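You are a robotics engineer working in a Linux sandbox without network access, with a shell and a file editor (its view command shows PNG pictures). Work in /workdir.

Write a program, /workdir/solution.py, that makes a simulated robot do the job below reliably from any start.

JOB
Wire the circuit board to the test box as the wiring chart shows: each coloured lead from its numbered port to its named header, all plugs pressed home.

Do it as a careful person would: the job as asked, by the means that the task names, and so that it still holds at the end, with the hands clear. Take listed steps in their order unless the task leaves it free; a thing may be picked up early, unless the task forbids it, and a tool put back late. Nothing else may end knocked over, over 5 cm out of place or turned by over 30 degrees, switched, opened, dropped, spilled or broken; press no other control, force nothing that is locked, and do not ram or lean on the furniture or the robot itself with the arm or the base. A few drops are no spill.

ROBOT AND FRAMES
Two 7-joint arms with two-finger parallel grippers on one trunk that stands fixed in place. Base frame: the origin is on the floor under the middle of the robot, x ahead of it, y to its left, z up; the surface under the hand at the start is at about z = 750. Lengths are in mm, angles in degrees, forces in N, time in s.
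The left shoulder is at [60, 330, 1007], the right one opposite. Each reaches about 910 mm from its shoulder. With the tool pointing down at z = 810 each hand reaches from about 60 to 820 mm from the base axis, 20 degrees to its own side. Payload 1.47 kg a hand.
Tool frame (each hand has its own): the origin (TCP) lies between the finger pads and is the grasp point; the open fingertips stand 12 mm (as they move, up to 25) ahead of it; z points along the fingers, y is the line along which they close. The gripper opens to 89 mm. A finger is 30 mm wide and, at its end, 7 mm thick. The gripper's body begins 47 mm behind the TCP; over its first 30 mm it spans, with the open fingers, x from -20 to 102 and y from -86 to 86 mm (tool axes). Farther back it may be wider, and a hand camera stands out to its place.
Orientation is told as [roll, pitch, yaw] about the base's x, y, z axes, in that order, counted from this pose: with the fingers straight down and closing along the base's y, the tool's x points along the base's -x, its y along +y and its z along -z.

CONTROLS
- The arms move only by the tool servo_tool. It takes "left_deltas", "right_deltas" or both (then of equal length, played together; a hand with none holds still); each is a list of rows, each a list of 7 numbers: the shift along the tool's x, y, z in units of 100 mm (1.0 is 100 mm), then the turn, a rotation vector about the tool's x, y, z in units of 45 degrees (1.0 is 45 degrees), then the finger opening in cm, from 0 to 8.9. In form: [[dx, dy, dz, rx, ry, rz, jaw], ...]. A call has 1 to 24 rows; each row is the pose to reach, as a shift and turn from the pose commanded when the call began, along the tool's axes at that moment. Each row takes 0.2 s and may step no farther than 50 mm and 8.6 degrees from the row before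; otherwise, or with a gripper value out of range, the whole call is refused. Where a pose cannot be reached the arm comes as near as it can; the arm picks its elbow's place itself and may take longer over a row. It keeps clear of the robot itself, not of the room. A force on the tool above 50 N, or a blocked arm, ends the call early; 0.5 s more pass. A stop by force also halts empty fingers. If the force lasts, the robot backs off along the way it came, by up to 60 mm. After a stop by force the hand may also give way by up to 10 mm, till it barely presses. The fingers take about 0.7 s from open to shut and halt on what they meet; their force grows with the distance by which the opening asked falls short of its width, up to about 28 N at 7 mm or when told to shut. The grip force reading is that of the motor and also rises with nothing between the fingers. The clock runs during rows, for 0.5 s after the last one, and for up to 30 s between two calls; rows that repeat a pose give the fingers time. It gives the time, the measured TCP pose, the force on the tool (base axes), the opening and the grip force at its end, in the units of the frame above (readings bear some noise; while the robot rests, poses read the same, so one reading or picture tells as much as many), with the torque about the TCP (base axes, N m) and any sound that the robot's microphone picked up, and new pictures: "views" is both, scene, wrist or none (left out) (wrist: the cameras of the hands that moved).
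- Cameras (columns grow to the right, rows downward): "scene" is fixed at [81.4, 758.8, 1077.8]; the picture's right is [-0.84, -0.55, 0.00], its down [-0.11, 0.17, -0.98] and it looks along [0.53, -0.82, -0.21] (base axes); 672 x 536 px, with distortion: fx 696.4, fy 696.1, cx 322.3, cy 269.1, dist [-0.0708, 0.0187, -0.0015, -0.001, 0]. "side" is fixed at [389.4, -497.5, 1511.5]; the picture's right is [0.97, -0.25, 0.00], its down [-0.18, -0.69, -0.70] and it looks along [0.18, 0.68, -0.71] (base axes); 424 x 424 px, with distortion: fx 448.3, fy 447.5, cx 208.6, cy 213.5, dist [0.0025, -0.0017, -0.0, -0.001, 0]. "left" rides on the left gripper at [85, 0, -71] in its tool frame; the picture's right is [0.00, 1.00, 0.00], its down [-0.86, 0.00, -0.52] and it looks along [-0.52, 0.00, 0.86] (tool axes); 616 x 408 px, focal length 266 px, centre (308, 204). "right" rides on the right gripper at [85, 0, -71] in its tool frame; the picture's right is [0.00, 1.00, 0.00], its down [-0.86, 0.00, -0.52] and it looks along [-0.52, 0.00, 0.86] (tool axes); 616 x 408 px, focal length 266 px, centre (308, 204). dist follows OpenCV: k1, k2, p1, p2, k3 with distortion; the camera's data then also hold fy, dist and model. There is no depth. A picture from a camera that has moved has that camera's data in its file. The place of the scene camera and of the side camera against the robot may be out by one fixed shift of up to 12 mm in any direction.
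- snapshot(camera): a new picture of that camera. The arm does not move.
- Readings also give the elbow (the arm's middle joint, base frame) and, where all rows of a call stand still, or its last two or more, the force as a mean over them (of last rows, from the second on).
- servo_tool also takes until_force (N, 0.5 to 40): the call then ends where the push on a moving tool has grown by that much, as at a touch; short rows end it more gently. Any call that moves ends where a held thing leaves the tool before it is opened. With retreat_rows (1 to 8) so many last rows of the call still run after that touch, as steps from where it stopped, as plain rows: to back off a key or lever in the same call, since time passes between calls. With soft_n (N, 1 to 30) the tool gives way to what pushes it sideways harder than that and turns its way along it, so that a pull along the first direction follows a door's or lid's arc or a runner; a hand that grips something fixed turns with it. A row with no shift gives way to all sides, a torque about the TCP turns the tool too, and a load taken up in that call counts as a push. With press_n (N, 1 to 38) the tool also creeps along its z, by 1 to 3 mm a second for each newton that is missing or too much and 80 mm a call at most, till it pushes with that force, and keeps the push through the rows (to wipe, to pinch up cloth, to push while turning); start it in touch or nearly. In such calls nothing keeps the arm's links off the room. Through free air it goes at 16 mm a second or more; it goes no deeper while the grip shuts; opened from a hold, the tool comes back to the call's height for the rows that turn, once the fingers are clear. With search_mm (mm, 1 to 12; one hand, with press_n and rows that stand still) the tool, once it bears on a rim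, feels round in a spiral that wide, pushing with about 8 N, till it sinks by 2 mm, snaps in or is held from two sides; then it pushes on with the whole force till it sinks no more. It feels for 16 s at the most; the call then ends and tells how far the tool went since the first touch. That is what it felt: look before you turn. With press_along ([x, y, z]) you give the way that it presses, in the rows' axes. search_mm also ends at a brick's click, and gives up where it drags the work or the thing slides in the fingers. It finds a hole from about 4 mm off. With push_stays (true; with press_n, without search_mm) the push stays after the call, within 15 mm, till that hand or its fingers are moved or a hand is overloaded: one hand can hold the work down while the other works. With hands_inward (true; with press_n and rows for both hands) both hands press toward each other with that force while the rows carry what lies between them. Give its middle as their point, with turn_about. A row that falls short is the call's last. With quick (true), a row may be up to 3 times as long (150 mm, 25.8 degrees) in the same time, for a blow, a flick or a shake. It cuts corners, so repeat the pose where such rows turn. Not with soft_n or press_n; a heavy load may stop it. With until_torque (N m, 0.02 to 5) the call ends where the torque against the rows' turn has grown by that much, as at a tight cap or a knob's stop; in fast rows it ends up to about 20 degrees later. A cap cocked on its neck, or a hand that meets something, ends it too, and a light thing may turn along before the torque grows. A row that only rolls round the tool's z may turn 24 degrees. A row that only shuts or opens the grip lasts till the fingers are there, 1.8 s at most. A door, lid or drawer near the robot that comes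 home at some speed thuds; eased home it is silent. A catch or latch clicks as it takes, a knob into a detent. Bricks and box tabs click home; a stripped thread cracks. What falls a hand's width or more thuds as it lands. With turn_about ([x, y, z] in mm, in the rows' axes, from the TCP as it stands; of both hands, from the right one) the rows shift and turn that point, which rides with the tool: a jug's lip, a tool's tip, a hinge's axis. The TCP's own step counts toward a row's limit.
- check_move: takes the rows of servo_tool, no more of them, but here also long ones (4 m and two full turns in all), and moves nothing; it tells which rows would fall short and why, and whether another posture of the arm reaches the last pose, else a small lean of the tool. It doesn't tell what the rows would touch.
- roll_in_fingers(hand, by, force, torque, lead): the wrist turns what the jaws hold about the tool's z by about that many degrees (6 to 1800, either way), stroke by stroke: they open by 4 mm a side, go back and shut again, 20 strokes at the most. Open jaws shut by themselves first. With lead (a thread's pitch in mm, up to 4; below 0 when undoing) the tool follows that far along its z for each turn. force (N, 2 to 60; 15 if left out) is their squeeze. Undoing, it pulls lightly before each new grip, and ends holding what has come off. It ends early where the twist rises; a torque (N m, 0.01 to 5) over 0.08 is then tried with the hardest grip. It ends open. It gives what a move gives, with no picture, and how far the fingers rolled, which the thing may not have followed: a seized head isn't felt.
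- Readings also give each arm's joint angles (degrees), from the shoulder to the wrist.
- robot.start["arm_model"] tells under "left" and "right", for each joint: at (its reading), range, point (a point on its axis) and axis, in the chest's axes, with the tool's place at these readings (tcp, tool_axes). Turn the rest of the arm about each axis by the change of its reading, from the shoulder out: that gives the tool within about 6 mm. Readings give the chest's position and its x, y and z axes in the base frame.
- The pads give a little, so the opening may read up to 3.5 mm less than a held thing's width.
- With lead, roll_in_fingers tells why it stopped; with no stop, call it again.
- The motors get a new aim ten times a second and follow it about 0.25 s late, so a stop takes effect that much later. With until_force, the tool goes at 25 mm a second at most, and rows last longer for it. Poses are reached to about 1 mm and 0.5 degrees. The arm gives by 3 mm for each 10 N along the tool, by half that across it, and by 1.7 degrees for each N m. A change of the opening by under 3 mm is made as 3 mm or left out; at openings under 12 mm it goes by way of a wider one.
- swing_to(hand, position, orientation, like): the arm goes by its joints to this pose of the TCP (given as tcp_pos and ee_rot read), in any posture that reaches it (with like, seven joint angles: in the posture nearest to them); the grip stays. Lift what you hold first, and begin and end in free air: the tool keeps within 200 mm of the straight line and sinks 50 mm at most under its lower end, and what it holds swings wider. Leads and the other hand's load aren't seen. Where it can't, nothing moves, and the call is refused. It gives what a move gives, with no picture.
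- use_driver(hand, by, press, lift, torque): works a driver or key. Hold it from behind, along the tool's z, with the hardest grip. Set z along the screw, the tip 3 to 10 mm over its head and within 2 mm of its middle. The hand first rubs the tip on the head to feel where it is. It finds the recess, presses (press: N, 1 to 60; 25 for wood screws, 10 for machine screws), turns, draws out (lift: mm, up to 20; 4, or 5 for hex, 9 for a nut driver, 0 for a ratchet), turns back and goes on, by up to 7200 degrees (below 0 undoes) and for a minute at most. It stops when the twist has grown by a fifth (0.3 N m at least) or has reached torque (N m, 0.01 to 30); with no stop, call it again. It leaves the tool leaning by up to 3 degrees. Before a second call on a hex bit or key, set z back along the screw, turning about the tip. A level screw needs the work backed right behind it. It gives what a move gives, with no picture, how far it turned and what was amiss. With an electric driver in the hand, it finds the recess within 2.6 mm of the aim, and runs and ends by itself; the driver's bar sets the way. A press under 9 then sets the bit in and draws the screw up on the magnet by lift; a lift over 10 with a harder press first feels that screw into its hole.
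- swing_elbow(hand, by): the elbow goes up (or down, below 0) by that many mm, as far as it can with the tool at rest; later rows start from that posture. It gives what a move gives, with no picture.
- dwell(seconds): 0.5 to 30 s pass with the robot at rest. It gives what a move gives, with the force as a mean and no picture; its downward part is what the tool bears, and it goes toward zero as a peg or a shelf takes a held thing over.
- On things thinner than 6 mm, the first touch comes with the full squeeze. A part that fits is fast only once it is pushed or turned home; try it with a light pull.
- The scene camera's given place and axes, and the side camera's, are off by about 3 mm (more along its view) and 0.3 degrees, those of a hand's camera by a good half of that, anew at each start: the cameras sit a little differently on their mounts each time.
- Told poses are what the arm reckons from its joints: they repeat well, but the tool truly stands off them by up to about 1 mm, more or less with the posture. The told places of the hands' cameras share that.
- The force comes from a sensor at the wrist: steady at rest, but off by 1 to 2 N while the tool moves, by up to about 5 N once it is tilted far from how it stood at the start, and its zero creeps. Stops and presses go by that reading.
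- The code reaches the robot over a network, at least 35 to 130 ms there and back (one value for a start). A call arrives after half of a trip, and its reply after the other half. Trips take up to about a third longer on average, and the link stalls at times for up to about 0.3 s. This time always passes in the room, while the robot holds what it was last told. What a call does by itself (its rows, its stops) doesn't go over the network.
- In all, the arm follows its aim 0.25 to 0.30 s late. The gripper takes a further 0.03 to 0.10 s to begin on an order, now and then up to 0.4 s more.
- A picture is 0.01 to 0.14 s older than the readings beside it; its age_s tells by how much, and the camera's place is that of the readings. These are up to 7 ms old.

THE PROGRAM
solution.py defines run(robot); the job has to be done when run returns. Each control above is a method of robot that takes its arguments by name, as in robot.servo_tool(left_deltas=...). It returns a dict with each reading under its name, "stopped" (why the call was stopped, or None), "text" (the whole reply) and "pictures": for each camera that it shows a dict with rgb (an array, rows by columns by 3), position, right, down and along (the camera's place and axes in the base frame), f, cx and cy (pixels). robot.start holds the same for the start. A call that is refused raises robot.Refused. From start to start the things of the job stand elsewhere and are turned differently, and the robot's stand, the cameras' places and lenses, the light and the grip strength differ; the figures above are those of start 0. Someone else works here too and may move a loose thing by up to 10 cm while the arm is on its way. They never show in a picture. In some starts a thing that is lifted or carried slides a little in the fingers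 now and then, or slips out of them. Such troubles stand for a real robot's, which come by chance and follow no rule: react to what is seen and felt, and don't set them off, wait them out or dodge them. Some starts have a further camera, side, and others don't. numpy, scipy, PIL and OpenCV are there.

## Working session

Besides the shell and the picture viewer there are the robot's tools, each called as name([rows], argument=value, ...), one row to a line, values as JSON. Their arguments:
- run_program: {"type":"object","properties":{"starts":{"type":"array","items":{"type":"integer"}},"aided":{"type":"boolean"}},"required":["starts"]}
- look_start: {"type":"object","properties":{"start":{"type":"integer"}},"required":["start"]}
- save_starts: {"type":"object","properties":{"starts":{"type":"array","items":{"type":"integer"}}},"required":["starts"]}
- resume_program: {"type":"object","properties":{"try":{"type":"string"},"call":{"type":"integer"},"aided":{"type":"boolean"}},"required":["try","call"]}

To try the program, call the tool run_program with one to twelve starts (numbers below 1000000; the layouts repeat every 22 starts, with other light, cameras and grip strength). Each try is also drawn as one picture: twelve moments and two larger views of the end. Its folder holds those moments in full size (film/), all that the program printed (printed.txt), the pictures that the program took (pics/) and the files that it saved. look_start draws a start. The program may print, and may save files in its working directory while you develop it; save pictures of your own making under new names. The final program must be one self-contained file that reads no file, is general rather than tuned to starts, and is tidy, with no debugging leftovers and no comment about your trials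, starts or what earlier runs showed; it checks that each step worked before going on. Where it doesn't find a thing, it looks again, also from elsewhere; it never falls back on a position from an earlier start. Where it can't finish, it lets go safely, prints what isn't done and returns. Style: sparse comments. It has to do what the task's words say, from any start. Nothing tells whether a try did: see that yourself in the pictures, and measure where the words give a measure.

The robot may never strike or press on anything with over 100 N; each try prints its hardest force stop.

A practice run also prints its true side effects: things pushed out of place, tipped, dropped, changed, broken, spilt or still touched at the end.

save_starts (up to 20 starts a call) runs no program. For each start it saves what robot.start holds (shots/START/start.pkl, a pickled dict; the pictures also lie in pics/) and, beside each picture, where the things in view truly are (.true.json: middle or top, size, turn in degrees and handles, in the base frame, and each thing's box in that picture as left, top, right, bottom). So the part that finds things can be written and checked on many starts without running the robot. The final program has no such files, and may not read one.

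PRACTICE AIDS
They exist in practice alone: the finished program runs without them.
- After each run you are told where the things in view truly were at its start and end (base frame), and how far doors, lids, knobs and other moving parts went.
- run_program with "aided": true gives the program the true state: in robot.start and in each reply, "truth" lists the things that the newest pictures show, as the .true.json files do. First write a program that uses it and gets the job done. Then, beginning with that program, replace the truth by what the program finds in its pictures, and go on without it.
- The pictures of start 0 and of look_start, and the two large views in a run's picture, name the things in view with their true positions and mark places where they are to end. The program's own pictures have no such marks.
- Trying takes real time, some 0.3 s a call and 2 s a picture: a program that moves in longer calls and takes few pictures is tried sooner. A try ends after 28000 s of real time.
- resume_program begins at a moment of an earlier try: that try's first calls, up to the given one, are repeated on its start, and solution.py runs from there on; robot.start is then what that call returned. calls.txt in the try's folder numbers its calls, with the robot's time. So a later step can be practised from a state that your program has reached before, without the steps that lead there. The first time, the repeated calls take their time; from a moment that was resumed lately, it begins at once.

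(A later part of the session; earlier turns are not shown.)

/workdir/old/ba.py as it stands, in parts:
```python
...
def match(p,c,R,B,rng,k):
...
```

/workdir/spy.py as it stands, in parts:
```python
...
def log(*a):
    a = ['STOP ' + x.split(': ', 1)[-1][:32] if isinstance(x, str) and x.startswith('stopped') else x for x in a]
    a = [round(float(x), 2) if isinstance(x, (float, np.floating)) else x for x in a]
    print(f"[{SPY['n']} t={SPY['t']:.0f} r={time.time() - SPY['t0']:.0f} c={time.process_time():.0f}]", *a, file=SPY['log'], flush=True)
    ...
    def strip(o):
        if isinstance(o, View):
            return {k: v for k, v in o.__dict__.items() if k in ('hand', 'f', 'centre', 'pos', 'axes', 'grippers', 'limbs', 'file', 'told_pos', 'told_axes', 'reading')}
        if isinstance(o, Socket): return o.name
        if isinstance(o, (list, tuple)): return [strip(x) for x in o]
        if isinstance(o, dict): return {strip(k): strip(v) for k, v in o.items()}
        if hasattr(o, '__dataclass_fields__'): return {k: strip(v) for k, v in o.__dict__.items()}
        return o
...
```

run_program(starts=[23,24,26,27,29,30,32,33,34,36,37,38])

```text
start 23: the program ran to its end; ended at 490 s after 303 calls; force stops 0; side effects: none; picture: runs/011_start23/film.png
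truly, at the start (base frame, mm): red lead middle [530.0, 111.0, 761.0]; red plug middle [556.0, 34.0, 765.0], turned -27.0 degrees; red plug middle [485.0, 166.0, 757.0], turned 26.0 degrees; blue lead middle [700.0, 47.0, 788.0]; blue plug middle [737.0, 140.0, 756.0], turned -74.0 degrees; blue plug middle [765.0, -103.0, 764.0], turned -173.0 degrees; white lead middle [665.0, -5.0, 794.0]; white plug middle [586.0, -21.0, 784.0], turned 122.0 degrees; white plug middle [664.0, -135.0, 764.0], turned 168.0 degrees; yellow lead middle [560.0, -94.0, 791.0]; yellow plug middle [629.0, 3.0, 784.0], turned 159.0 degrees; yellow plug middle [630.0, -157.0, 784.0], turned 124.0 degrees; green lead middle [641.0, -104.0, 776.0]; green plug middle [595.0, 46.0, 768.0], turned 175.0 degrees; green plug middle [743.0, -254.0, 766.0], turned -132.0 degrees; orange lead middle [713.0, -79.0, 790.0]
truly, at the end (base frame, mm): red lead middle [656.0, -10.0, 814.0]; red plug middle [570.0, 24.0, 770.0], turned -114.0 degrees; red plug middle [727.0, -17.0, 817.0], turned -90.0 degrees; blue lead middle [698.0, 47.0, 789.0]; blue plug middle [737.0, 140.0, 756.0], turned -74.0 degrees; blue plug middle [765.0, -103.0, 764.0], turned -173.0 degrees; white lead middle [660.0, -1.0, 790.0]; white plug middle [561.0, 0.0, 781.0], turned 74.0 degrees; white plug middle [664.0, -135.0, 764.0], turned 167.0 degrees; yellow lead middle [636.0, -119.0, 804.0]; yellow plug middle [629.0, 2.0, 784.0], turned 167.0 degrees; yellow plug middle [727.0, -144.0, 817.0], turned -90.0 degrees; green lead middle [641.0, -104.0, 776.0]; green plug middle [595.0, 46.0, 768.0], turned 174.0 degrees; green plug middle [744.0, -254.0, 766.0], turned -132.0 degrees; orange lead middle [713.0, -80.0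, 789.0]
Not done: blue plug in port 1, green plug in port 3, white plug in port 4, orange plug in port 6, blue plug in FAN, red plug in POWER, green plug in USB, white plug in SERIAL, yellow plug in CPU, orange plug in PANEL

start 24: the program ran to its end; ended at 435 s after 196 calls; force stops 0; side effects: none; picture: runs/011_start24/film.png
truly, at the start (base frame, mm): red lead middle [549.0, -50.0, 781.0]; red plug middle [583.0, -191.0, 765.0], turned -113.0 degrees; red plug middle [589.0, -37.0, 784.0], turned -174.0 degrees; blue lead middle [529.0, -37.0, 783.0]; blue plug middle [652.0, -119.0, 766.0], turned -141.0 degrees; blue plug middle [473.0, 17.0, 764.0], turned -148.0 degrees; white lead middle [643.0, 62.0, 774.0]; white plug middle [536.0, -33.0, 784.0], turned -169.0 degrees; white plug middle [750.0, 128.0, 756.0], turned 65.0 degrees; yellow lead middle [474.0, -122.0, 776.0]; yellow plug middle [513.0, -73.0, 785.0], turned 135.0 degrees; yellow plug middle [459.0, -25.0, 762.0], turned 43.0 degrees; green lead middle [615.0, -96.0, 777.0]; green plug middle [613.0, 42.0, 765.0], turned -68.0 degrees; green plug middle [616.0, -82.0, 784.0], turned 166.0 degrees; orange lead middle [608.0, -105.0, 796.0]
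truly, at the end (base frame, mm): red lead middle [562.0, -96.0, 784.0]; red plug middle [584.0, -195.0, 764.0], turned -99.0 degrees; red plug middle [605.0, -130.0, 784.0], turned 180.0 degrees; blue lead middle [528.0, -34.0, 773.0]; blue plug middle [655.0, -101.0, 767.0], turned -133.0 degrees; blue plug middle [472.0, 19.0, 764.0], turned -140.0 degrees; white lead middle [641.0, 63.0, 773.0]; white plug middle [528.0, -42.0, 783.0], turned -168.0 degrees; white plug middle [750.0, 128.0, 756.0], turned 64.0 degrees; yellow lead middle [690.0, -140.0, 825.0]; yellow plug middle [594.0, -106.0, 796.0], turned -124.0 degrees; yellow plug middle [727.0, -143.0, 817.0], turned -90.0 degrees; green lead middle [621.0, -93.0, 774.0]; green plug middle [625.0, 38.0, 764.0], turned -84.0 degrees; green plug middle [637.0, -70.0, 780.0], turned 121.0 degrees; orange lead middle [586.0, -37.0, 785.0]
Not done: blue plug in port 1, red plug in port 2, green plug in port 3, white plug in port 4, orange plug in port 6, blue plug in FAN, red plug in POWER, green plug in USB, white plug in SERIAL, yellow plug in CPU, orange plug in PANEL

start 26: the program ran to its end; ended at 737 s after 455 calls; force stops 0; side effects: green lead a on the floor; green lead b on the floor; picture: runs/011_start26/film.png
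truly, at the start (base frame, mm): red lead middle [614.0, 126.0, 774.0]; red plug middle [513.0, -6.0, 784.0], turned -28.0 degrees; red plug middle [729.0, 205.0, 761.0], turned 156.0 degrees; blue lead middle [598.0, -3.0, 777.0]; blue plug middle [532.0, 80.0, 765.0], turned 128.0 degrees; blue plug middle [543.0, -145.0, 765.0], turned 140.0 degrees; white lead middle [682.0, 123.0, 770.0]; white plug middle [659.0, 71.0, 765.0], turned -9.0 degrees; white plug middle [749.0, 121.0, 765.0], turned 31.0 degrees; yellow lead middle [449.0, -128.0, 765.0]; yellow plug middle [459.0, 11.0, 762.0], turned -28.0 degrees; yellow plug middle [486.0, -194.0, 768.0], turned 88.0 degrees; green lead middle [481.0, -184.0, 769.0]; green plug middle [439.0, -186.0, 756.0], turned -92.0 degrees; green plug middle [429.0, -125.0, 757.0], turned 87.0 degrees; orange lead middle [616.0, -6.0, 793.0]
truly, at the end (base frame, mm): red lead middle [685.0, 141.0, 785.0]; red plug middle [727.0, 33.0, 817.0], turned -90.0 degrees; red plug middle [728.0, 212.0, 761.0], turned 132.0 degrees; blue lead middle [598.0, -3.0, 777.0]; blue plug middle [532.0, 80.0, 764.0], turned 130.0 degrees; blue plug middle [543.0, -145.0, 765.0], turned 140.0 degrees; white lead middle [655.0, 235.0, 760.0]; white plug middle [593.0, 258.0, 756.0], turned -29.0 degrees; white plug middle [712.0, 171.0, 758.0], turned 8.0 degrees; yellow lead middle [446.0, -133.0, 764.0]; yellow plug middle [458.0, 12.0, 762.0], turned -28.0 degrees; yellow plug middle [486.0, -195.0, 767.0], turned 93.0 degrees; green lead middle [275.0, 122.0, 9.0]; green plug middle [408.0, 65.0, 7.0], turned -166.0 degrees; green plug middle [211.0, 253.0, 7.0], turned -95.0 degrees; orange lead middle [663.0, -26.0, 798.0]
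Not done: blue plug in port 1, green plug in port 3, white plug in port 4, yellow plug in port 5, blue plug in FAN, red plug in POWER, green plug in USB, white plug in SERIAL, yellow plug in CPU, orange plug in PANEL

start 27: the program ran to its end; ended at 428 s after 210 calls; force stops 0; side effects: none; picture: runs/011_start27/film.png
truly, at the start (base frame, mm): red lead middle [508.0, -87.0, 798.0]; red plug middle [508.0, -156.0, 784.0], turned -116.0 degrees; red plug middle [497.0, -116.0, 784.0], turned 33.0 degrees; blue lead middle [602.0, 197.0, 757.0]; blue plug middle [499.0, 203.0, 756.0], turned -33.0 degrees; blue plug middle [742.0, 142.0, 759.0], turned 160.0 degrees; white lead middle [657.0, 16.0, 772.0]; white plug middle [664.0, -42.0, 768.0], turned -11.0 degrees; white plug middle [658.0, -87.0, 766.0], turned 146.0 degrees; yellow lead middle [586.0, -185.0, 785.0]; yellow plug middle [747.0, -254.0, 764.0], turned -99.0 degrees; yellow plug middle [543.0, -40.0, 784.0], turned -144.0 degrees; green lead middle [621.0, -240.0, 774.0]; green plug middle [613.0, -203.0, 765.0], turned -76.0 degrees; green plug middle [602.0, -132.0, 784.0], turned -76.0 degrees; orange lead middle [567.0, -222.0, 779.0]
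truly, at the end (base frame, mm): red lead middle [639.0, -93.0, 809.0]; red plug middle [576.0, -195.0, 778.0], turned -103.0 degrees; red plug middle [727.0, -17.0, 816.0], turned 90.0 degrees; blue lead middle [662.0, 165.0, 766.0]; blue plug middle [677.0, 152.0, 759.0], turned -176.0 degrees; blue plug middle [733.0, 143.0, 759.0], turned 180.0 degrees; white lead middle [657.0, 16.0, 772.0]; white plug middle [664.0, -42.0, 768.0], turned -11.0 degrees; white plug middle [658.0, -87.0, 766.0], turned 146.0 degrees; yellow lead middle [660.0, -211.0, 792.0]; yellow plug middle [747.0, -253.0, 764.0], turned -95.0 degrees; yellow plug middle [728.0, -143.0, 817.0], turned -90.0 degrees; green lead middle [638.0, -245.0, 771.0]; green plug middle [612.0, -210.0, 764.0], turned -71.0 degrees; green plug middle [642.0, -139.0, 778.0], turned -71.0 degrees; orange lead middle [574.0, -212.0, 778.0]
Not done: blue plug in port 1, green plug in port 3, white plug in port 4, orange plug in port 6, blue plug in FAN, red plug in POWER, green plug in USB, white plug in SERIAL, yellow plug in CPU, orange plug in PANEL

start 29: the program ran to its end; ended at 284 s after 84 calls; force stops 0; side effects: none; picture: runs/011_start29/film.png
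truly, at the start (base frame, mm): red lead middle [433.0, 404.0, 795.0]; red plug middle [423.0, 389.0, 784.0], turned 12.0 degrees; red plug middle [526.0, 375.0, 784.0], turned 106.0 degrees; blue lead middle [359.0, 476.0, 773.0]; blue plug middle [313.0, 404.0, 761.0], turned 98.0 degrees; blue plug middle [423.0, 541.0, 764.0], turned 176.0 degrees; white lead middle [378.0, 468.0, 772.0]; white plug middle [232.0, 463.0, 756.0], turned -76.0 degrees; white plug middle [571.0, 420.0, 767.0], turned -44.0 degrees; yellow lead middle [449.0, 352.0, 782.0]; yellow plug middle [404.0, 333.0, 765.0], turned 103.0 degrees; yellow plug middle [483.0, 440.0, 784.0], turned 162.0 degrees; green lead middle [537.0, 428.0, 791.0]; green plug middle [397.0, 504.0, 765.0], turned -31.0 degrees; green plug middle [676.0, 478.0, 766.0], turned -151.0 degrees; orange lead middle [357.0, 353.0, 776.0]
truly, at the end (base frame, mm): red lead middle [504.0, 491.0, 801.0]; red plug middle [526.0, 573.0, 816.0], turned -45.0 degrees; red plug middle [532.0, 383.0, 784.0], turned 79.0 degrees; blue lead middle [359.0, 476.0, 773.0]; blue plug middle [313.0, 404.0, 761.0], turned 99.0 degrees; blue plug middle [423.0, 541.0, 764.0], turned 176.0 degrees; white lead middle [378.0, 468.0, 772.0]; white plug middle [232.0, 463.0, 756.0], turned -76.0 degrees; white plug middle [571.0, 420.0, 767.0], turned -44.0 degrees; yellow lead middle [508.0, 395.0, 801.0]; yellow plug middle [403.0, 332.0, 765.0], turned 111.0 degrees; yellow plug middle [615.0, 483.0, 817.0], turned 135.0 degrees; green lead middle [545.0, 438.0, 792.0]; green plug middle [397.0, 504.0, 765.0], turned -31.0 degrees; green plug middle [683.0, 484.0, 760.0], turned -145.0 degrees; orange lead middle [520.0, 315.0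, 787.0]
Not done: blue plug in port 1, green plug in port 3, white plug in port 4, orange plug in port 6, blue plug in FAN, red plug in POWER, green plug in USB, white plug in SERIAL, yellow plug in CPU, orange plug in PANEL

start 30: the program ran to its end; ended at 317 s after 104 calls; force stops 0; side effects: none; picture: runs/011_start30/film.png
truly, at the start (base frame, mm): red lead middle [488.0, 36.0, 764.0]; red plug middle [453.0, 141.0, 758.0], turned -85.0 degrees; red plug middle [438.0, -138.0, 758.0], turned 80.0 degrees; blue lead middle [546.0, 19.0, 791.0]; blue plug middle [614.0, 56.0, 784.0], turned 51.0 degrees; blue plug middle [507.0, -91.0, 784.0], turned 25.0 degrees; white lead middle [538.0, -26.0, 788.0]; white plug middle [500.0, -137.0, 765.0], turned -111.0 degrees; white plug middle [575.0, 86.0, 769.0], turned -37.0 degrees; yellow lead middle [586.0, -256.0, 765.0]; yellow plug middle [654.0, -138.0, 764.0], turned -73.0 degrees; yellow plug middle [478.0, -237.0, 756.0], turned -22.0 degrees; green lead middle [652.0, -173.0, 776.0]; green plug middle [745.0, -258.0, 756.0], turned -81.0 degrees; green plug middle [653.0, -68.0, 765.0], turned -154.0 degrees; orange lead middle [646.0, -85.0, 785.0]
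truly, at the end (base frame, mm): red lead middle [528.0, 52.0, 775.0]; red plug middle [492.0, 178.0, 756.0], turned -140.0 degrees; red plug middle [620.0, -75.0, 787.0], turned -90.0 degrees; blue lead middle [539.0, 33.0, 772.0]; blue plug middle [621.0, 74.0, 770.0], turned 40.0 degrees; blue plug middle [454.0, -54.0, 764.0], turned 45.0 degrees; white lead middle [538.0, -22.0, 788.0]; white plug middle [526.0, -142.0, 765.0], turned -84.0 degrees; white plug middle [576.0, 90.0, 769.0], turned -38.0 degrees; yellow lead middle [600.0, -119.0, 792.0]; yellow plug middle [656.0, -129.0, 764.0], turned -91.0 degrees; yellow plug middle [620.0, 10.0, 787.0], turned 89.0 degrees; green lead middle [666.0, -349.0, 766.0]; green plug middle [753.0, -283.0, 761.0], turned 114.0 degrees; green plug middle [602.0, -310.0, 756.0], turned -118.0 degrees; orange lead middle [623.0, -284.0, 772.0]
Not done: blue plug in port 1, red plug in port 2, green plug in port 3, white plug in port 4, yellow plug in port 5, orange plug in port 6, blue plug in FAN, green plug in USB, white plug in SERIAL, orange plug in PANEL

start 32: the program ran to its end; ended at 409 s after 175 calls; force stops 0; side effects: none; picture: runs/011_start32/film.png
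truly, at the start (base frame, mm): red lead middle [608.0, 156.0, 776.0]; red plug middle [654.0, 140.0, 765.0], turned 14.0 degrees; red plug middle [657.0, 82.0, 765.0], turned -37.0 degrees; blue lead middle [663.0, 129.0, 795.0]; blue plug middle [554.0, 19.0, 777.0], turned -99.0 degrees; blue plug middle [769.0, 153.0, 764.0], turned 173.0 degrees; white lead middle [543.0, 170.0, 786.0]; white plug middle [442.0, 115.0, 758.0], turned 126.0 degrees; white plug middle [552.0, 75.0, 784.0], turned -144.0 degrees; yellow lead middle [555.0, 22.0, 799.0]; yellow plug middle [601.0, 22.0, 784.0], turned 48.0 degrees; yellow plug middle [604.0, 98.0, 784.0], turned 155.0 degrees; green lead middle [564.0, 51.0, 790.0]; green plug middle [454.0, -45.0, 761.0], turned 28.0 degrees; green plug middle [565.0, 185.0, 780.0], turned -28.0 degrees; orange lead middle [669.0, 34.0, 786.0]
truly, at the end (base frame, mm): red lead middle [611.0, 152.0, 776.0]; red plug middle [653.0, 141.0, 764.0], turned 15.0 degrees; red plug middle [659.0, 80.0, 764.0], turned -26.0 degrees; blue lead middle [691.0, 80.0, 790.0]; blue plug middle [646.0, -85.0, 759.0], turned -91.0 degrees; blue plug middle [766.0, 163.0, 764.0], turned -162.0 degrees; white lead middle [708.0, 67.0, 834.0]; white plug middle [727.0, 99.0, 817.0], turned 90.0 degrees; white plug middle [603.0, 72.0, 778.0], turned 105.0 degrees; yellow lead middle [567.0, -17.0, 774.0]; yellow plug middle [607.0, -3.0, 764.0], turned -5.0 degrees; yellow plug middle [631.0, 44.0, 780.0], turned -70.0 degrees; green lead middle [590.0, -1.0, 776.0]; green plug middle [452.0, -44.0, 757.0], turned 24.0 degrees; green plug middle [600.0, 136.0, 774.0], turned -94.0 degrees; orange lead middle [690.0, -3.0, 802.0]
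Not done: blue plug in port 1, red plug in port 2, green plug in port 3, yellow plug in port 5, blue plug in FAN, red plug in POWER, green plug in USB, white plug in SERIAL, yellow plug in CPU, orange plug in PANEL

start 33: the program ran to its end; ended at 406 s after 195 calls; force stops 0; side effects: none; picture: runs/011_start33/film.png
truly, at the start (base frame, mm): red lead middle [504.0, 144.0, 775.0]; red plug middle [536.0, 234.0, 764.0], turned -114.0 degrees; red plug middle [453.0, 39.0, 760.0], turned 40.0 degrees; blue lead middle [517.0, 281.0, 766.0]; blue plug middle [444.0, 231.0, 756.0], turned 31.0 degrees; blue plug middle [571.0, 250.0, 765.0], turned -96.0 degrees; white lead middle [566.0, 216.0, 769.0]; white plug middle [660.0, 253.0, 771.0], turned -64.0 degrees; white plug middle [463.0, 128.0, 764.0], turned -103.0 degrees; yellow lead middle [626.0, -46.0, 778.0]; yellow plug middle [624.0, 4.0, 765.0], turned -48.0 degrees; yellow plug middle [632.0, 38.0, 784.0], turned 8.0 degrees; green lead middle [657.0, 80.0, 797.0]; green plug middle [635.0, 127.0, 784.0], turned 84.0 degrees; green plug middle [540.0, 7.0, 765.0], turned 113.0 degrees; orange lead middle [615.0, -59.0, 764.0]
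truly, at the end (base frame, mm): red lead middle [616.0, 123.0, 799.0]; red plug middle [726.0, 183.0, 817.0], turned -90.0 degrees; red plug middle [451.0, 62.0, 756.0], turned -166.0 degrees; blue lead middle [663.0, 159.0, 802.0]; blue plug middle [686.0, 157.0, 803.0], turned 57.0 degrees; blue plug middle [556.0, 243.0, 768.0], turned 44.0 degrees; white lead middle [564.0, 216.0, 767.0]; white plug middle [659.0, 254.0, 767.0], turned -66.0 degrees; white plug middle [455.0, 124.0, 761.0], turned -109.0 degrees; yellow lead middle [618.0, 33.0, 776.0]; yellow plug middle [621.0, 5.0, 764.0], turned -45.0 degrees; yellow plug middle [610.0, 166.0, 781.0], turned 79.0 degrees; green lead middle [689.0, 83.0, 804.0]; green plug middle [728.0, 141.0, 817.0], turned 91.0 degrees; green plug middle [540.0, 8.0, 765.0], turned 113.0 degrees; orange lead middle [616.0, -50.0, 765.0]
Not done: blue plug in port 1, white plug in port 4, yellow plug in port 5, orange plug in port 6, blue plug in FAN, red plug in POWER, green plug in USB, white plug in SERIAL, yellow plug in CPU, orange plug in PANEL

start 34: the program ran to its end; ended at 477 s after 232 calls; force stops 0; side effects: none; picture: runs/011_start34/film.png
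truly, at the start (base frame, mm): red lead middle [538.0, 94.0, 777.0]; red plug middle [655.0, 1.0, 765.0], turned -26.0 degrees; red plug middle [442.0, 204.0, 756.0], turned 30.0 degrees; blue lead middle [637.0, 127.0, 784.0]; blue plug middle [452.0, 147.0, 757.0], turned 38.0 degrees; blue plug middle [767.0, 24.0, 764.0], turned 167.0 degrees; white lead middle [573.0, 193.0, 763.0]; white plug middle [520.0, 126.0, 764.0], turned -88.0 degrees; white plug middle [647.0, 157.0, 764.0], turned -80.0 degrees; yellow lead middle [549.0, -112.0, 776.0]; yellow plug middle [463.0, -26.0, 764.0], turned 60.0 degrees; yellow plug middle [630.0, -62.0, 784.0], turned 140.0 degrees; green lead middle [527.0, -160.0, 763.0]; green plug middle [606.0, -119.0, 764.0], turned -173.0 degrees; green plug middle [461.0, -91.0, 763.0], turned -69.0 degrees; orange lead middle [652.0, -36.0, 769.0]
truly, at the end (base frame, mm): red lead middle [633.0, 84.0, 794.0]; red plug middle [655.0, 1.0, 764.0], turned -23.0 degrees; red plug middle [726.0, 83.0, 817.0], turned 90.0 degrees; blue lead middle [698.0, 162.0, 780.0]; blue plug middle [716.0, 201.0, 765.0], turned -95.0 degrees; blue plug middle [768.0, 28.0, 764.0], turned 170.0 degrees; white lead middle [589.0, 192.0, 765.0]; white plug middle [557.0, 124.0, 764.0], turned -96.0 degrees; white plug middle [647.0, 156.0, 764.0], turned -80.0 degrees; yellow lead middle [682.0, 53.0, 798.0]; yellow plug middle [620.0, 60.0, 787.0], turned 89.0 degrees; yellow plug middle [633.0, -48.0, 779.0], turned 69.0 degrees; green lead middle [571.0, 8.0, 789.0]; green plug middle [600.0, -100.0, 772.0], turned 109.0 degrees; green plug middle [507.0, 15.0, 787.0], turned 91.0 degrees; orange lead middle [653.0, -36.0, 768.0]
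Not done: blue plug in port 1, green plug in port 3, white plug in port 4, yellow plug in port 5, orange plug in port 6, blue plug in FAN, red plug in POWER, white plug in SERIAL, orange plug in PANEL

start 36: the program ran to its end; ended at 892 s after 599 calls; force stops 0; side effects: none; picture: runs/011_start36/film.png
truly, at the start (base frame, mm): red lead middle [536.0, 195.0, 775.0]; red plug middle [601.0, 114.0, 784.0], turned -20.0 degrees; red plug middle [479.0, 185.0, 764.0], turned -93.0 degrees; blue lead middle [728.0, -1.0, 780.0]; blue plug middle [655.0, 93.0, 766.0], turned -71.0 degrees; blue plug middle [767.0, -124.0, 764.0], turned 84.0 degrees; white lead middle [477.0, 84.0, 768.0]; white plug middle [442.0, 36.0, 756.0], turned -85.0 degrees; white plug middle [454.0, 108.0, 760.0], turned -135.0 degrees; yellow lead middle [612.0, -197.0, 764.0]; yellow plug middle [627.0, -95.0, 768.0], turned -16.0 degrees; yellow plug middle [526.0, -89.0, 768.0], turned 17.0 degrees; green lead middle [691.0, -64.0, 783.0]; green plug middle [763.0, -177.0, 756.0], turned 72.0 degrees; green plug middle [582.0, 51.0, 781.0], turned 33.0 degrees; orange lead middle [579.0, 46.0, 782.0]
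truly, at the end (base frame, mm): red lead middle [588.0, 200.0, 781.0]; red plug middle [651.0, 261.0, 762.0], turned 61.0 degrees; red plug middle [494.0, 175.0, 764.0], turned -173.0 degrees; blue lead middle [728.0, -1.0, 780.0]; blue plug middle [655.0, 93.0, 766.0], turned -71.0 degrees; blue plug middle [767.0, -124.0, 764.0], turned 84.0 degrees; white lead middle [477.0, 84.0, 768.0]; white plug middle [442.0, 36.0, 756.0], turned -85.0 degrees; white plug middle [454.0, 108.0, 760.0], turned -135.0 degrees; yellow lead middle [680.0, -121.0, 800.0]; yellow plug middle [727.0, -43.0, 817.0], turned 90.0 degrees; yellow plug middle [515.0, -95.0, 770.0], turned -65.0 degrees; green lead middle [691.0, -64.0, 783.0]; green plug middle [763.0, -177.0, 756.0], turned 72.0 degrees; green plug middle [582.0, 52.0, 780.0], turned 30.0 degrees; orange lead middle [577.0, 2.0, 774.0]
Not done: blue plug in port 1, red plug in port 2, green plug in port 3, white plug in port 4, orange plug in port 6, blue plug in FAN, red plug in POWER, green plug in USB, white plug in SERIAL, yellow plug in CPU, orange plug in PANEL

start 37: the program ran to its end; ended at 279 s after 99 calls; force stops 0; side effects: none; picture: runs/011_start37/film.png
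truly, at the start (base frame, mm): red lead middle [588.0, -20.0, 770.0]; red plug middle [655.0, -132.0, 766.0], turned 50.0 degrees; red plug middle [578.0, 52.0, 766.0], turned -105.0 degrees; blue lead middle [543.0, 27.0, 780.0]; blue plug middle [511.0, -111.0, 784.0], turned 170.0 degrees; blue plug middle [477.0, 155.0, 756.0], turned 121.0 degrees; white lead middle [622.0, -5.0, 781.0]; white plug middle [777.0, -10.0, 757.0], turned -19.0 degrees; white plug middle [457.0, 16.0, 764.0], turned 6.0 degrees; yellow lead middle [526.0, -186.0, 789.0]; yellow plug middle [476.0, -242.0, 764.0], turned -102.0 degrees; yellow plug middle [498.0, -72.0, 784.0], turned 86.0 degrees; green lead middle [545.0, -175.0, 767.0]; green plug middle [465.0, -72.0, 764.0], turned -81.0 degrees; green plug middle [634.0, -196.0, 764.0], turned 106.0 degrees; orange lead middle [628.0, -141.0, 790.0]
truly, at the end (base frame, mm): red lead middle [617.0, -18.0, 777.0]; red plug middle [654.0, -130.0, 766.0], turned 46.0 degrees; red plug middle [619.0, 111.0, 763.0], turned 77.0 degrees; blue lead middle [593.0, -9.0, 784.0]; blue plug middle [525.0, -105.0, 780.0], turned -179.0 degrees; blue plug middle [575.0, -1.0, 787.0], turned 0.0 degrees; white lead middle [617.0, -5.0, 780.0]; white plug middle [776.0, -11.0, 758.0], turned -13.0 degrees; white plug middle [455.0, 14.0, 759.0], turned 1.0 degrees; yellow lead middle [629.0, -215.0, 796.0]; yellow plug middle [490.0, -237.0, 764.0], turned -37.0 degrees; yellow plug middle [727.0, -143.0, 817.0], turned 90.0 degrees; green lead middle [541.0, -175.0, 767.0]; green plug middle [464.0, -72.0, 764.0], turned -80.0 degrees; green plug middle [619.0, -189.0, 764.0], turned 104.0 degrees; orange lead middle [610.0, -131.0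, 784.0]
Not done: blue plug in port 1, red plug in port 2, green plug in port 3, white plug in port 4, orange plug in port 6, red plug in POWER, green plug in USB, white plug in SERIAL, yellow plug in CPU

start 38: the program ran to its end; ended at 541 s after 298 calls; force stops 0; side effects: none; picture: runs/011_start38/film.png
truly, at the start (base frame, mm): red lead middle [531.0, 119.0, 759.0]; red plug middle [460.0, 29.0, 762.0], turned -123.0 degrees; red plug middle [640.0, 34.0, 764.0], turned -94.0 degrees; blue lead middle [570.0, 170.0, 755.0]; blue plug middle [756.0, 145.0, 757.0], turned 177.0 degrees; blue plug middle [419.0, 133.0, 756.0], turned -89.0 degrees; white lead middle [492.0, -119.0, 781.0]; white plug middle [550.0, -144.0, 780.0], turned 58.0 degrees; white plug middle [572.0, -59.0, 784.0], turned -31.0 degrees; yellow lead middle [524.0, -217.0, 774.0]; yellow plug middle [606.0, -159.0, 784.0], turned -121.0 degrees; yellow plug middle [456.0, -156.0, 761.0], turned -72.0 degrees; green lead middle [537.0, -218.0, 768.0]; green plug middle [555.0, -194.0, 764.0], turned -129.0 degrees; green plug middle [475.0, -115.0, 764.0], turned -21.0 degrees; orange lead middle [606.0, -54.0, 773.0]
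truly, at the end (base frame, mm): red lead middle [540.0, 156.0, 764.0]; red plug middle [506.0, 209.0, 764.0], turned -145.0 degrees; red plug middle [642.0, 31.0, 764.0], turned -74.0 degrees; blue lead middle [570.0, 170.0, 754.0]; blue plug middle [756.0, 145.0, 756.0], turned 177.0 degrees; blue plug middle [419.0, 133.0, 756.0], turned -89.0 degrees; white lead middle [606.0, -135.0, 798.0]; white plug middle [563.0, -192.0, 771.0], turned -13.0 degrees; white plug middle [727.0, -102.0, 817.0], turned 91.0 degrees; yellow lead middle [590.0, -206.0, 804.0]; yellow plug middle [727.0, -143.0, 817.0], turned -90.0 degrees; yellow plug middle [468.0, -155.0, 769.0], turned -62.0 degrees; green lead middle [524.0, -232.0, 775.0]; green plug middle [539.0, -191.0, 766.0], turned -141.0 degrees; green plug middle [485.0, -338.0, 756.0], turned 135.0 degrees; orange lead middle [606.0, -54.0, 773.0]
Not done: blue plug in port 1, red plug in port 2, green plug in port 3, orange plug in port 6, blue plug in FAN, red plug in POWER, green plug in USB, white plug in SERIAL, yellow plug in CPU, orange plug in PANEL
```

```bash
cd /workdir; sort -k3 -n /tmp/mem.txt | tail -1; cat > lg.py <<'E'
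import sys,re,glob,os
def lines(f):
    for l in open(f+'/log.txt'):
        l=l.rstrip();m=re.match(r'\[(\d+) t=(\d+).*?\] (.*)',l,re.S)
        yield (m.group(1),re.sub(r'\s+',' ',m.group(3)).strip().replace('[ ','[').replace(' ]',']')) if m else ('',l)
def rn(a):
    if '.' not in a: return sorted(glob.glob(f'/workdir/runs/{int(a):03d}_*'),key=lambda f:int(f.split('start')[1].split('_')[0]))
    n,s=a.split('.');return glob.glob(f'/workdir/runs/{int(n):03d}_start{s}')
QUIET=('go None','seated?','carry None','down None','let go None','shares','in None')
if __name__=='__main__':
  A=[a for a in sys.argv[1:] if a[0]!='-'];O=dict((a[1:2],a[2:]) for a in sys.argv[1:] if a[0]=='-')
  lo,hi=map(int,O['r'].split(':')) if 'r' in O else (0,1e9)
  for f in [f for a in A for f in rn(a)]:
    print('==',os.path.basename(f));np_=0
    for n,b in lines(f):
        if n and not lo<=int(n)<=hi: continue
        if 'g' in O:
            if re.search(O['g'],b): print(n,b[:int(O.get('w',150))])
            continue
        if b.startswith('probe'):
            np_+=1
            if np_>int(O.get('p',2)) and 'SNAP' not in b: continue
        else: np_=0
        if 'a' not in O and b.startswith(QUIET): continue
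        print(n,b[:int(O.get('w',150))])
E
python lg.py 11 -g'SNAP|Trace|Error|end ' -w130
```

```text
Mem:            3984        2660        1300          13         247        1324
== 011_start23
51 probe (0, 0) [0.1 -0.3] 7.7 6.8@3/0 5.7@8/4 4.2@11/1 -0.9@12/1SNAP -0.9 [0.2 -0.8 0.1] 23.9
298 probe (1.7, 0) [0.7 -0.2] 7.9 6.5@4/0 5.7@10/3 4.2@12/1 0.6@14/1SNAP 0.4 [-0.3 0.9 0.1] 12.1
303 end 249 MB
== 011_start24
190 probe (0, 1.5) [0.5 0.9] 8.0 6.6@4/1 5.6@8/2 4.6@12/1 -0.4@13/0SNAP -0.4 [-0.3 -0.7 -0.1] 24.0
196 end 253 MB
== 011_start26
33 probe (0, 0) [-0.3 0.2] 6.2 5.5@4/1 5.1@8/1 3.1@12/2 -0.9@13/2SNAP -1.0 [0.3 0.2 -0.1] 16.0
221 probe (-3.4, 0) [-0.6 -0.4] 8.6 7.1@2/1 5.3@7/1 3.8@11/1 -0.6@13/2SNAP -0.6 [-6.9 0.5 2.5] 23.9
455 end 244 MB
== 011_start27
128 probe (1.7, 1.5) [0.1 0.7] 7.1 7.0@4/2 5.7@8/1 4.2@12/0 -0.4@12/1SNAP -0.4 [-0.2 0.5 -0.2] 24.0
167 probe (-1.7, 0) [-2.1 1.] 6.6 5.9@4/1 4.7@9/2 3.7@14/2 3.1@19/3 -1.2@18/0SNAP -1.2 [0.3 1. 0.2] 24.0
210 end 251 MB
== 011_start29
45 probe (1.7, 0) [2. -1.5] 5.7 5.1@4/3 3.8@10/1 2.2@13/1 -1.8@15/1SNAP -2.0 [0.1 -0.6 0.1] 12.0
69 probe (0, 0) [-0.3 -1.5] 6.3 5.7@4/2 5.2@9/1 3.7@13/0 -0.5@15/1SNAP -0.6 [0.1 -0.3 0.2] 12.0
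84 end 249 MB
== 011_start30
52 probe (0, 0) [-0.5 -0.] 7.2 6.5@6/0 5.8@9/0 4.1@13/1 -0.1@12/1SNAP -0.2 [0. -0.2 0.3] 23.9
98 probe (1.7, 0) [1.1 -0.3] 6.7 6.4@5/1 5.7@9/0 4.0@13/2 -0.2@13/3SNAP -0.2 [0.3 -0.2 0.1] 12.0
104 end 249 MB
== 011_start32
118 probe (1.7, 0) [0.8 1.2] 8.0 7.1@3/1 5.6@7/3 4.0@11/3 -0.9@12/2SNAP -0.9 [0.3 0.1 0.4] 15.9
169 probe (0, 1.5) [0.4 1.3] 8.1 6.4@3/1 5.6@8/1 3.8@12/1 -0.7@13/3SNAP -0.7 [-0.3 -0.1 0.3] 15.9
175 end 243 MB
== 011_start33
34 probe (0, 0) [-1. -0.6] 6.6 6.2@4/2 5.3@8/1 3.3@12/1 -1.4@13/1SNAP -1.3 [-0.1 0.5 0.1] 15.9
188 probe (1.7, 0) [1.5 -0.1] 7.0 6.5@5/1 5.8@10/3 4.9@12/0 3.7@19/3 -0.0@18/3SNAP -0.1 [-0.7 0. 0.3] 24.1
195 end 247 MB
== 011_start34
152 probe (1.7, -1.5) [1.4 -1.] 8.1 7.1@4/2 5.8@7/2 4.7@12/2 3.8@17/2 -0.0@18/1SNAP -0.1 [-0.3 -0.3 0.5] 24.1
197 probe (-1.7, 0) [-0.1 -0.] 7.9 7.4@5/1 5.4@9/1 4.6@13/1 0.4@14/1SNAP 0.2 [-0.3 -0.6 0.2] 11.9
228 probe (0, 0) [-0.2 -0.5] 7.0 6.3@5/0 4.4@10/2 3.2@14/2 -0.3@14/1SNAP -0.4 [0.7 -0.2 0.3] 11.9
232 end 249 MB
== 011_start36
593 probe (0, 0) [-0.7 -0.1] 7.1 6.6@4/1 5.7@8/1 4.2@13/2 -0.4@12/0SNAP -0.4 [0.9 -0.9 0.] 24.1
599 end 257 MB
== 011_start37
44 probe (0, 0) [-0.6 -0.7] 6.4 6.2@6/2 4.5@8/1 2.7@12/0 -1.5@14/0SNAP -1.5 [0. 0.3 0.] 15.9
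67 probe (0, 0) [0.2 0.2] 6.5 6.1@6/2 5.4@8/1 4.0@12/1 -0.8@13/1SNAP -0.9 [0. 0.2 -0.3] 24.0
94 probe (1.7, 0) [0.6 0.3] 7.7 6.7@5/1 5.3@9/0 0.3@8/3SNAP -0.0 [0.3 0.3 -0.3] 11.9
99 end 250 MB
== 011_start38
40 probe (1.7, 0) [0.7 -0.3] 7.6 7.0@3/3 5.7@9/1 3.9@12/2 -0.1@13/1SNAP -0.1 [-0.3 0. -0.2] 16.0
63 probe (0, 0) [-0.6 -0.1] 6.2 6.0@5/1 5.2@10/3 3.5@11/0 -1.0@14/1SNAP -1.2 [-0.3 0.1 -0.1] 24.0
298 end 252 MB
```

```bash
cd /workdir && python lg.py 11.36 11.26 -p3 -w135
```

```text
== 011_start36
6 survey [2, 2, 2, 2, 2, 2] 0 []
6 STEP 0 9.4 r TUG yellow [63.6 -115.2 18.1] fit0.9 at [66.5 -165.1 23.5] tilt0 [1.5 3.7 4.6 4.7 5. 5.4 5.7 5.7]
9 down STOP the force on the tool changed by [-0.4 -0.4 1.4] [-0.4 -0.4 0.5]
10 cord 2.9 [-0.2 -0.1 -0.1]
11 lay down [42.7 -228.2 34.5]
19 survey [2, 2, 2, 2, 2, 2] 0 []
19 STEP 1 1.9 l red [38. 94.2 34.6] direct w24 o37 a112 r-51 f10 ang10 tilt10 [1.9 3.4 4.5 4.7 5.2 5.2 5.3 5.4]
20 near 0.52 fit 0.79 0.9 [-0. 0.1 0.] [-0. -0.3 -0.6]
23 shut 24.1 [24.] [110.7] [0. -0.4 -0.2] None
24 way direct {'direct': 1.2, 'pass': inf, 'pass twice': 5.3, 'shift': 11.0}
24 seat left port 2 tool [[0.98, 0.0, 0.17], [0.17, 0.0, -0.98]]
26 held [0.5 0.6] 0.1 fit 0.72 352.15 [1.4 0.1 -0.9] [-0.1 1. 0.5]
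26 area [118.6] angle [9.] cost 1.26
30 probe (0, 0) [-1.3 0.3] 7.7 7.3@4/2 6.5@8/1 6.5 [0. -0.3 0.2] 24.1
36 probe (1.7, 0) [1.7 -0.2] 8.9 8.7@5/0 8.8@10/3 8.8 [0.3 -0.4 -0.4] 24.1
44 probe (-1.7, 0) [-2. 0.4] 9.1 7.9@3/2 6.8@8/1 6.8 [-0.3 -0. -0.1] 24.1
75 held [0.6 0.5] 0.1 fit 0.79 351.12 [-0.8 0.2 -0.5] [0.3 -5.3 -0.8]
75 area [125.6] angle [14.3] cost 0.78
79 probe (0, 0) [0.1 0.4] 9.3 8.0@3/1 7.5@8/3 7.5 [-0.4 -0.2 0.2] 24.1
85 probe (1.7, 0) [2.8 -0.1] 9.1 9.0@6/2 8.7@8/2 8.7 [-0.2 -0.4 0.4] 24.1
93 probe (-1.7, 0) [-2. 0.5] 8.9 8.8@6/1 8.8@9/3 8.8 [-0.1 -0.2 0.] 24.1
146 held [0.6 0.6] 0.1 fit 0.8 384.9 [0.6 -0.1 0.4] [-0.2 1.9 0.4]
146 area [119.4] angle [12.3] cost 0.77
150 probe (0, 0) [-0.2 -0.1] 7.7 6.9@5/1 6.4@8/2 6.4 [0.1 -0.3 0.2] 24.1
157 probe (1.7, 0) [0.5 0.] 7.2 7.1@4/1 6.5@8/1 6.5 [-0.2 -0.3 -0.1] 24.1
163 probe (-1.7, 0) [-0.8 0.] 8.3 8.3@6/3 8.2@9/3 8.2 [0. -0.2 -0.1] 24.1
223 SETBACK the plug was not seated
223 lay down [82.1 237.2 42.8]
232 survey [2, 2, 2, 2, 2, 2] 0 []
232 STEP 2 3.2 r orange [-30. 71.3 34.6] direct w16 o29 a132 r-53 f9 ang20 tilt25 [3.2 3.3 4.6 4.7 4.8 5. 5. 5.6]
233 near 0.79 fit 0.71 0.89 [0.1 0. -0.] [0.1 1.1 -0.1]
236 shut 15.8 [16.] [132.4] [-0.1 -0.5 0.4] None
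237 way direct {'direct': 0.8, 'pass': inf, 'pass twice': 8.0, 'shift': 11.0}
237 seat right port 6 tool [[0.94, 0.0, 0.34], [0.34, 0.0, -0.94]]
239 held [0.8 0.3] -0.2 fit 0.83 305.5 [0.1 0.4 -0.4] [-0.1 0.3 0.]
239 area [137.6] angle [19.7] cost 0.78
243 probe (0, 0) [0.1 -0.2] 7.8 7.0@5/1 6.4@8/1 6.4 [0. -0.5 0.1] 15.8
249 probe (1.7, 0) [1.1 0.1] 8.5 7.1@4/2 6.3@8/1 6.3 [0.2 -0.4 -0.1] 15.8
255 probe (-1.7, 0) [0.6 -0.3] 9.0 7.2@4/3 6.2@8/2 6.2 [-0.1 -0.3 0.] 15.8
284 held [0.8 0.3] -0.2 fit 0.83 313.05 [0.7 0. -0.5] [0.1 1.4 -0.1]
284 area [143.8] angle [18.4] cost 0.72
288 probe (0, 0) [-0.1 0.] 8.4 7.5@5/2 6.8@8/1 6.8 [0. -0.1 0.] 15.8
295 probe (1.7, 0) [0.8 0.] 7.9 7.4@4/2 6.6@9/2 6.6 [0.1 -0.3 -0.1] 15.8
301 probe (-1.7, 0) [-1.1 -0.3] 8.8 8.5@7/1 8.5@9/1 8.5 [0. -0.2 -0.1] 15.8
362 held [0.9 0.3] -0.2 fit 0.84 320.88 [0.3 -0. -0.2] [0.1 3.7 -0.1]
362 area [145.5] angle [14.7] cost 0.58
366 probe (0, 0) [0.2 -0.3] 9.2 7.9@4/2 6.9@8/1 6.9 [0. -0.2 0.] 15.8
372 probe (1.7, 0) [0.7 -0.] 8.0 7.6@4/2 7.0@9/1 7.0 [0.2 -0.3 0.] 15.8
378 probe (-1.7, 0) [-1.2 -0.] 8.8 8.8@5/2 8.8@9/1 8.8 [0. -0.3 0.1] 15.8
435 SETBACK the plug was not seated
435 lay down [26.6 -62.5 59.7]
443 survey [2, 2, 2, 2, 2, 2] 0 []
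443 STEP 3 3.4 r yellow [90.3 -234.2 6.4] pass w24 o37 a84 r14 f-22 ang90 tilt2 [3.4 4.8 5.1 5.6 6.7 6.8 6.9 7.1]
444 near 0.7 fit 0.75 0.93 [0.4 0.1 0.2] [0.2 -0.1 1.6]
447 shut 24.1 [24.] [81.8] [0.4 -0.1 0.6] None
448 way pass {'direct': inf, 'pass': 2.3, 'pass twice': inf, 'shift': 11.0}
448 handover 5.85 [100. -150. 150.] [0. -0.6 -0.8] entry [30. 0. -3.] area [112.8] [20.] [24.]
450 held [0.6 0.7] 0.1 fit 0.83 531.86 [-1. -0.3 0.6] [-0.1 -2. -0.]
454 took 24.1 [24.] [-1.4 -0.3 0.5] None
457 untwist right [-143.7 50.1 144.2 128.5 -26.4 94.9 9.]
458 way direct {'direct': 2.7, 'pass': inf, 'pass twice': inf, 'shift': 11.0}
458 seat left port 5 tool [[0.94, 0.0, 0.34], [0.34, 0.0, -0.94]]
460 held [0.6 0.7] 0.1 fit 0.85 390.52 [0.9 -0. 3.] [-0.1 2.3 0.]
460 area [94.4] angle [17.7] cost 4.85
464 probe (0, 0) [0.7 0.1] 7.2 7.0@4/2 6.3@8/1 6.3 [0.4 -0.6 -0.1] 24.1
471 probe (1.7, 0) [1.5 0.] 7.1 7.0@4/0 6.2@8/0 6.2 [0.2 -0.8 0.] 24.1
478 probe (-1.7, 0) [-1.6 0.3] 8.3 8.3@4/1 8.2@9/3 8.2 [0.2 -0.8 -0.2] 24.1
509 held [0.6 0.7] 0.1 fit 0.86 421.18 [1.2 -0. 0.1] [-0. 5.4 -0.1]
509 area [94.] angle [12.3] cost inf
513 probe (0, 0) [0.5 0.5] 7.4 6.9@4/1 6.3@8/2 6.3 [0.5 -1. -0.3] 24.1
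520 probe (1.7, 0) [1.2 0.4] 7.1 6.8@4/2 6.0@8/1 6.0 [0.5 -0.8 0.1] 24.1
527 probe (-1.7, 0) [-1.4 0.7] 8.2 8.2@4/0 8.2@10/2 8.2 [0.5 -0.6 -0.1] 24.1
586 held [0.5 0.7] 0.1 fit 0.79 384.56 [0.4 -0.1 0.2] [-0. 0.4 0.3]
586 area [91.7] angle [11.9] cost inf
593 probe (0, 0) [-0.7 -0.1] 7.1 6.6@4/1 5.7@8/1 4.2@13/2 -0.4@12/0SNAP -0.4 [0.9 -0.9 0.] 24.1
599 end 257 MB
== 011_start26
6 survey [2, 2, 2, 2, 2, 2] 0 []
6 STEP 0 10.4 l TUG white [96.5 100.1 14.8] fit0.9 at [63.7 98.6 19.7] tilt0 [1.9 2.6 3.4 3.9 3.9 4. 4.5 5.7]
9 down STOP the force on the tool changed by [0.2 0.4 0.7] [0.1 -0.2 0.4]
10 cord 2.3 [-0.2 -0.4 0.]
11 lay down [22.8 296. 28.9]
13 carry STOP the force on the tool changed by [0.7 1.2 4.2] [-0.3 -0.4 0.8] 2.3 [-126. -40. 128. 112. 42. 49. 39.]
19 survey [2, 2, 2, 2, 2, 2] 0 []
19 STEP 1 1.7 r orange [-11.3 48.4 34.6] direct w16 o29 a129 r-47 f7 ang10 tilt9 [1.7 2.6 2.9 4.1 4.3 4.7 6. 6.1]
20 near 0.76 fit 0.75 0.91 [-0. 0.1 0.] [0.4 -0.8 0.5]
23 shut 16.0 [16.] [133.8] [0.7 0.6 0.] None
24 way direct {'direct': 0.5, 'pass': inf, 'pass twice': inf, 'shift': 11.0}
24 seat right port 6 tool [[0.98, 0.0, 0.17], [0.17, 0.0, -0.98]]
26 held [0.8 0.8] 0.0 fit 0.82 342.64 [0.4 0.2 0.8] [-0.3 2.7 0.]
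26 area [121.8] angle [7.3] cost 0.46
33 probe (0, 0) [-0.3 0.2] 6.2 5.5@4/1 5.1@8/1 3.1@12/2 -0.9@13/2SNAP -1.0 [0.3 0.2 -0.1] 16.0
42 survey [2, 2, 2, 2, 2, 2] 1 []
42 STEP 2 2.5 l red [-49. 26.9 34.7] direct w24 o37 a113 r-51 f8 ang20 tilt13 [2.5 4. 5.4 6. 6.6 6.6 6.8 6.9]
43 near 0.84 fit 0.75 0.92 [0.1 -0.1 -0.] [-0.1 1.9 0.9]
46 shut 23.9 [24.] [123.3] [-0.2 -0.2 0.3] None
47 way direct {'direct': 0.8, 'pass': inf, 'pass twice': inf, 'shift': 11.0}
47 seat left port 2 tool [[0.94, 0.0, 0.34], [0.34, 0.0, -0.94]]
49 held [0.8 0.5] -0.1 fit 0.86 364.69 [-0.6 -0.6 -0.6] [0.1 -1.8 -0.3]
49 area [131.2] angle [21.8] cost 0.93
53 probe (0, 0) [0.2 0.5] 7.6 7.2@5/2 7.1@10/4 7.1 [-0.3 -0.1 -0.2] 23.9
59 probe (1.7, 0) [2.1 0.6] 7.6 7.2@4/0 6.4@8/1 6.4 [-0.1 -0.3 0.1] 23.9
65 probe (-1.7, 0) [2. 0.5] 8.5 7.6@4/4 6.4@8/4 6.4 [-3.3 0.3 1.] 23.9
97 held [0.8 0.5] -0.1 fit 0.86 368.44 [0.4 -0. 0.3] [-0.2 1.4 0.3]
97 area [127.7] angle [20.5] cost 0.87
101 probe (0, 0) [0.6 -0.1] 8.3 7.1@4/0 6.2@8/3 6.2 [-0.4 -0.3 -0.1] 23.9
108 probe (1.7, 0) [0.1 0.2] 7.1 7.1@4/1 5.9@9/2 5.9 [-0.4 -0.2 -0.1] 23.9
114 probe (-1.7, 0) [0. 0.5] 8.6 6.9@4/3 6.6@8/3 6.6 [-0.4 -0.1 0.] 23.9
174 held [0.8 0.5] -0.1 fit 0.87 388.92 [0.3 -0. -0.4] [0.2 3.2 -0.2]
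174 area [132.2] angle [17.3] cost 0.73
178 probe (0, 0) [0.5 -0.1] 8.3 7.4@4/2 6.6@7/0 6.6 [-0.2 -0.6 0.] 23.9
185 probe (1.7, 0) [1.5 -0.1] 7.7 7.6@5/1 7.0@9/3 7.0 [-0.2 -0.4 -0.1] 23.9
191 probe (-1.7, 0) [0.4 -0.1] 9.2 7.4@4/3 6.9@8/3 6.9 [-0.2 -0.5 -0.1] 23.9
221 probe (-3.4, 0) [-0.6 -0.4] 8.6 7.1@2/1 5.3@7/1 3.8@11/1 -0.6@13/2SNAP -0.6 [-6.9 0.5 2.5] 23.9
229 survey [2, 2, 2, 2, 2, 2] 2 []
229 STEP 3 5.9 r green [-133.1 -95.4 7.1] pass w16 o24 a72 r14 f-22 ang90 tilt7 [5.9 6.2 6.4 7. 7.7 8.2 8.2 8.2]
231 near 0.68 fit 0.67 0.86 [-0.2 -0.1 -0.1] [-0. 0.2 0.4]
234 shut 16.4 [16.] [71.] [0.4 0.6 0.6] None
235 way pass {'direct': inf, 'pass': 2.3, 'pass twice': inf, 'shift': 11.0}
235 handover 5.36 [-50. -50. 150.] [-0.2 -0.8 -0.6] entry [30. 0. -3.] area [112.8] [20.] [16.]
238 held [0.8 0.9] 0.4 fit 0.75 347.7 [1. -0.2 -0.4] [-0.3 4.7 -0.8]
242 took 16.0 [16.] [1.5 -1.9 -0.6] None
245 way direct {'direct': 2.7, 'pass': inf, 'pass twice': 6.7, 'shift': 11.0}
245 seat left port 3 tool [[0.94, 0.0, 0.34], [0.34, 0.0, -0.94]]
247 held [0.8 0.6] 0.0 fit 0.65 226.02 [-0.2 -0. -1.2] [0.1 -3.3 -0.1]
247 area [108.2] angle [23.3] cost 1.11
251 probe (0, 0) [-0.4 -0.1] 7.6 7.2@4/1 6.8@8/2 6.8 [-0.2 -0.5 0.1] 16.0
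258 probe (1.7, 0) [2.3 0.2] 8.7 8.6@5/3 8.6@8/1 8.6 [-0.1 -0.4 0.] 16.0
265 probe (-1.7, 0) [-0.7 0.6] 9.2 7.4@4/2 7.2@9/3 7.2 [-0.1 -0.5 -0.2] 16.0
297 held [0.7 0.5] 0.0 fit 0.77 259.34 [-0.2 0. 0.1] [-0.1 0.3 0.]
297 area [106.9] angle [23.] cost 1.16
301 probe (0, 0) [0.7 0.4] 9.2 7.3@3/1 6.6@8/3 6.6 [0.1 -0.4 0.] 16.0
307 probe (1.7, 0) [3. 0.1] 8.5 8.5@5/3 8.5@9/3 8.5 [-0.3 -0.4 -0.3] 16.0
313 probe (-1.7, 0) [-0.6 0.2] 9.1 7.1@4/2 7.0@7/3 7.0 [-0.2 -0.4 -0.2] 16.0
373 held [0.8 0.6] 0.0 fit 0.72 238.2 [-0.6 -0. -0.4] [0.1 -2.6 -0.1]
373 area [111.5] angle [25.7] cost 1.09
377 probe (0, 0) [0.3 0.4] 9.0 7.6@3/1 7.2@9/3 7.2 [-0. -0.4 0.2] 16.0
383 probe (1.7, 0) [2.9 0.9] 8.5 8.4@5/2 8.4@9/3 8.4 [-0. -0.4 0.1] 16.0
390 probe (-1.7, 0) [-0.8 -0.] 9.0 7.7@4/3 6.9@8/4 6.9 [0.1 -0.4 0.1] 16.0
448 SETBACK the plug was not seated
448 lay down [-47.7 -230.5 34.2]
454 HEARD: THUD, THUD
455 end 244 MB
```

```bash
cd /workdir && python lg.py 11.26 -a -r447:460 -w200; tail -12 runs/011_start26/calls.txt | cut -c1-150; ls runs/011_start26/film runs/011_start26/pics | tail -32 | tr '\n' ' '
```

```text
== 011_start26
448 go None r [0.2 -0.3 -0.6] [8. -40. -20. 130. -13. 88. -7.]
448 SETBACK the plug was not seated
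448 lay down [-47.7 -230.5 34.2]
450 carry None [-0.7 0.4 -1.] [0.3 -0.5 0.] 16.0 [45. 58. 25. 68. -73. 56. -80.]
451 carry None [0.1 -0.2 0.8] [0.2 -0.5 0.] 16.0 [46. 61. 24. 67. -74. 55. -80.]
453 let go None [0.2 -0.2 -0.2]
454 HEARD: THUD, THUD
455 go None l [-0.6 -0.3 0.] [-12. -37. -7. 131. -4. 86. -17.] r [-0.1 -0.4 0.2] [8. -40. -20. 130. -13. 88. -7.]
455 end 244 MB
444 697.0 s servo_tool
445 698.2 s servo_tool
446 699.3 s servo_tool
447 700.1 s servo_tool
448 702.9 s servo_tool
449 719.0 s servo_tool
450 723.9 s servo_tool
451 725.5 s servo_tool
452 726.9 s servo_tool
453 730.3 s servo_tool
454 735.9 s servo_tool
455 737.3 s servo_tool
259_left.json 259_left.png 259_right.json 259_right.png 260_left.json 260_left.png 260_right.json 260_right.png 261_left.json 261_left.png 261_right.json 261_right.png 264_left.json 264_left.png 264_right.json 264_right.png 272_left.json 272_left.png 272_right.json 272_right.png 282_left.json 282_left.png 282_right.json 282_right.png 334_left.json 334_left.png 334_right.json 334_right.png 413_left.json 413_left.png 413_right.json 413_right.png 
```

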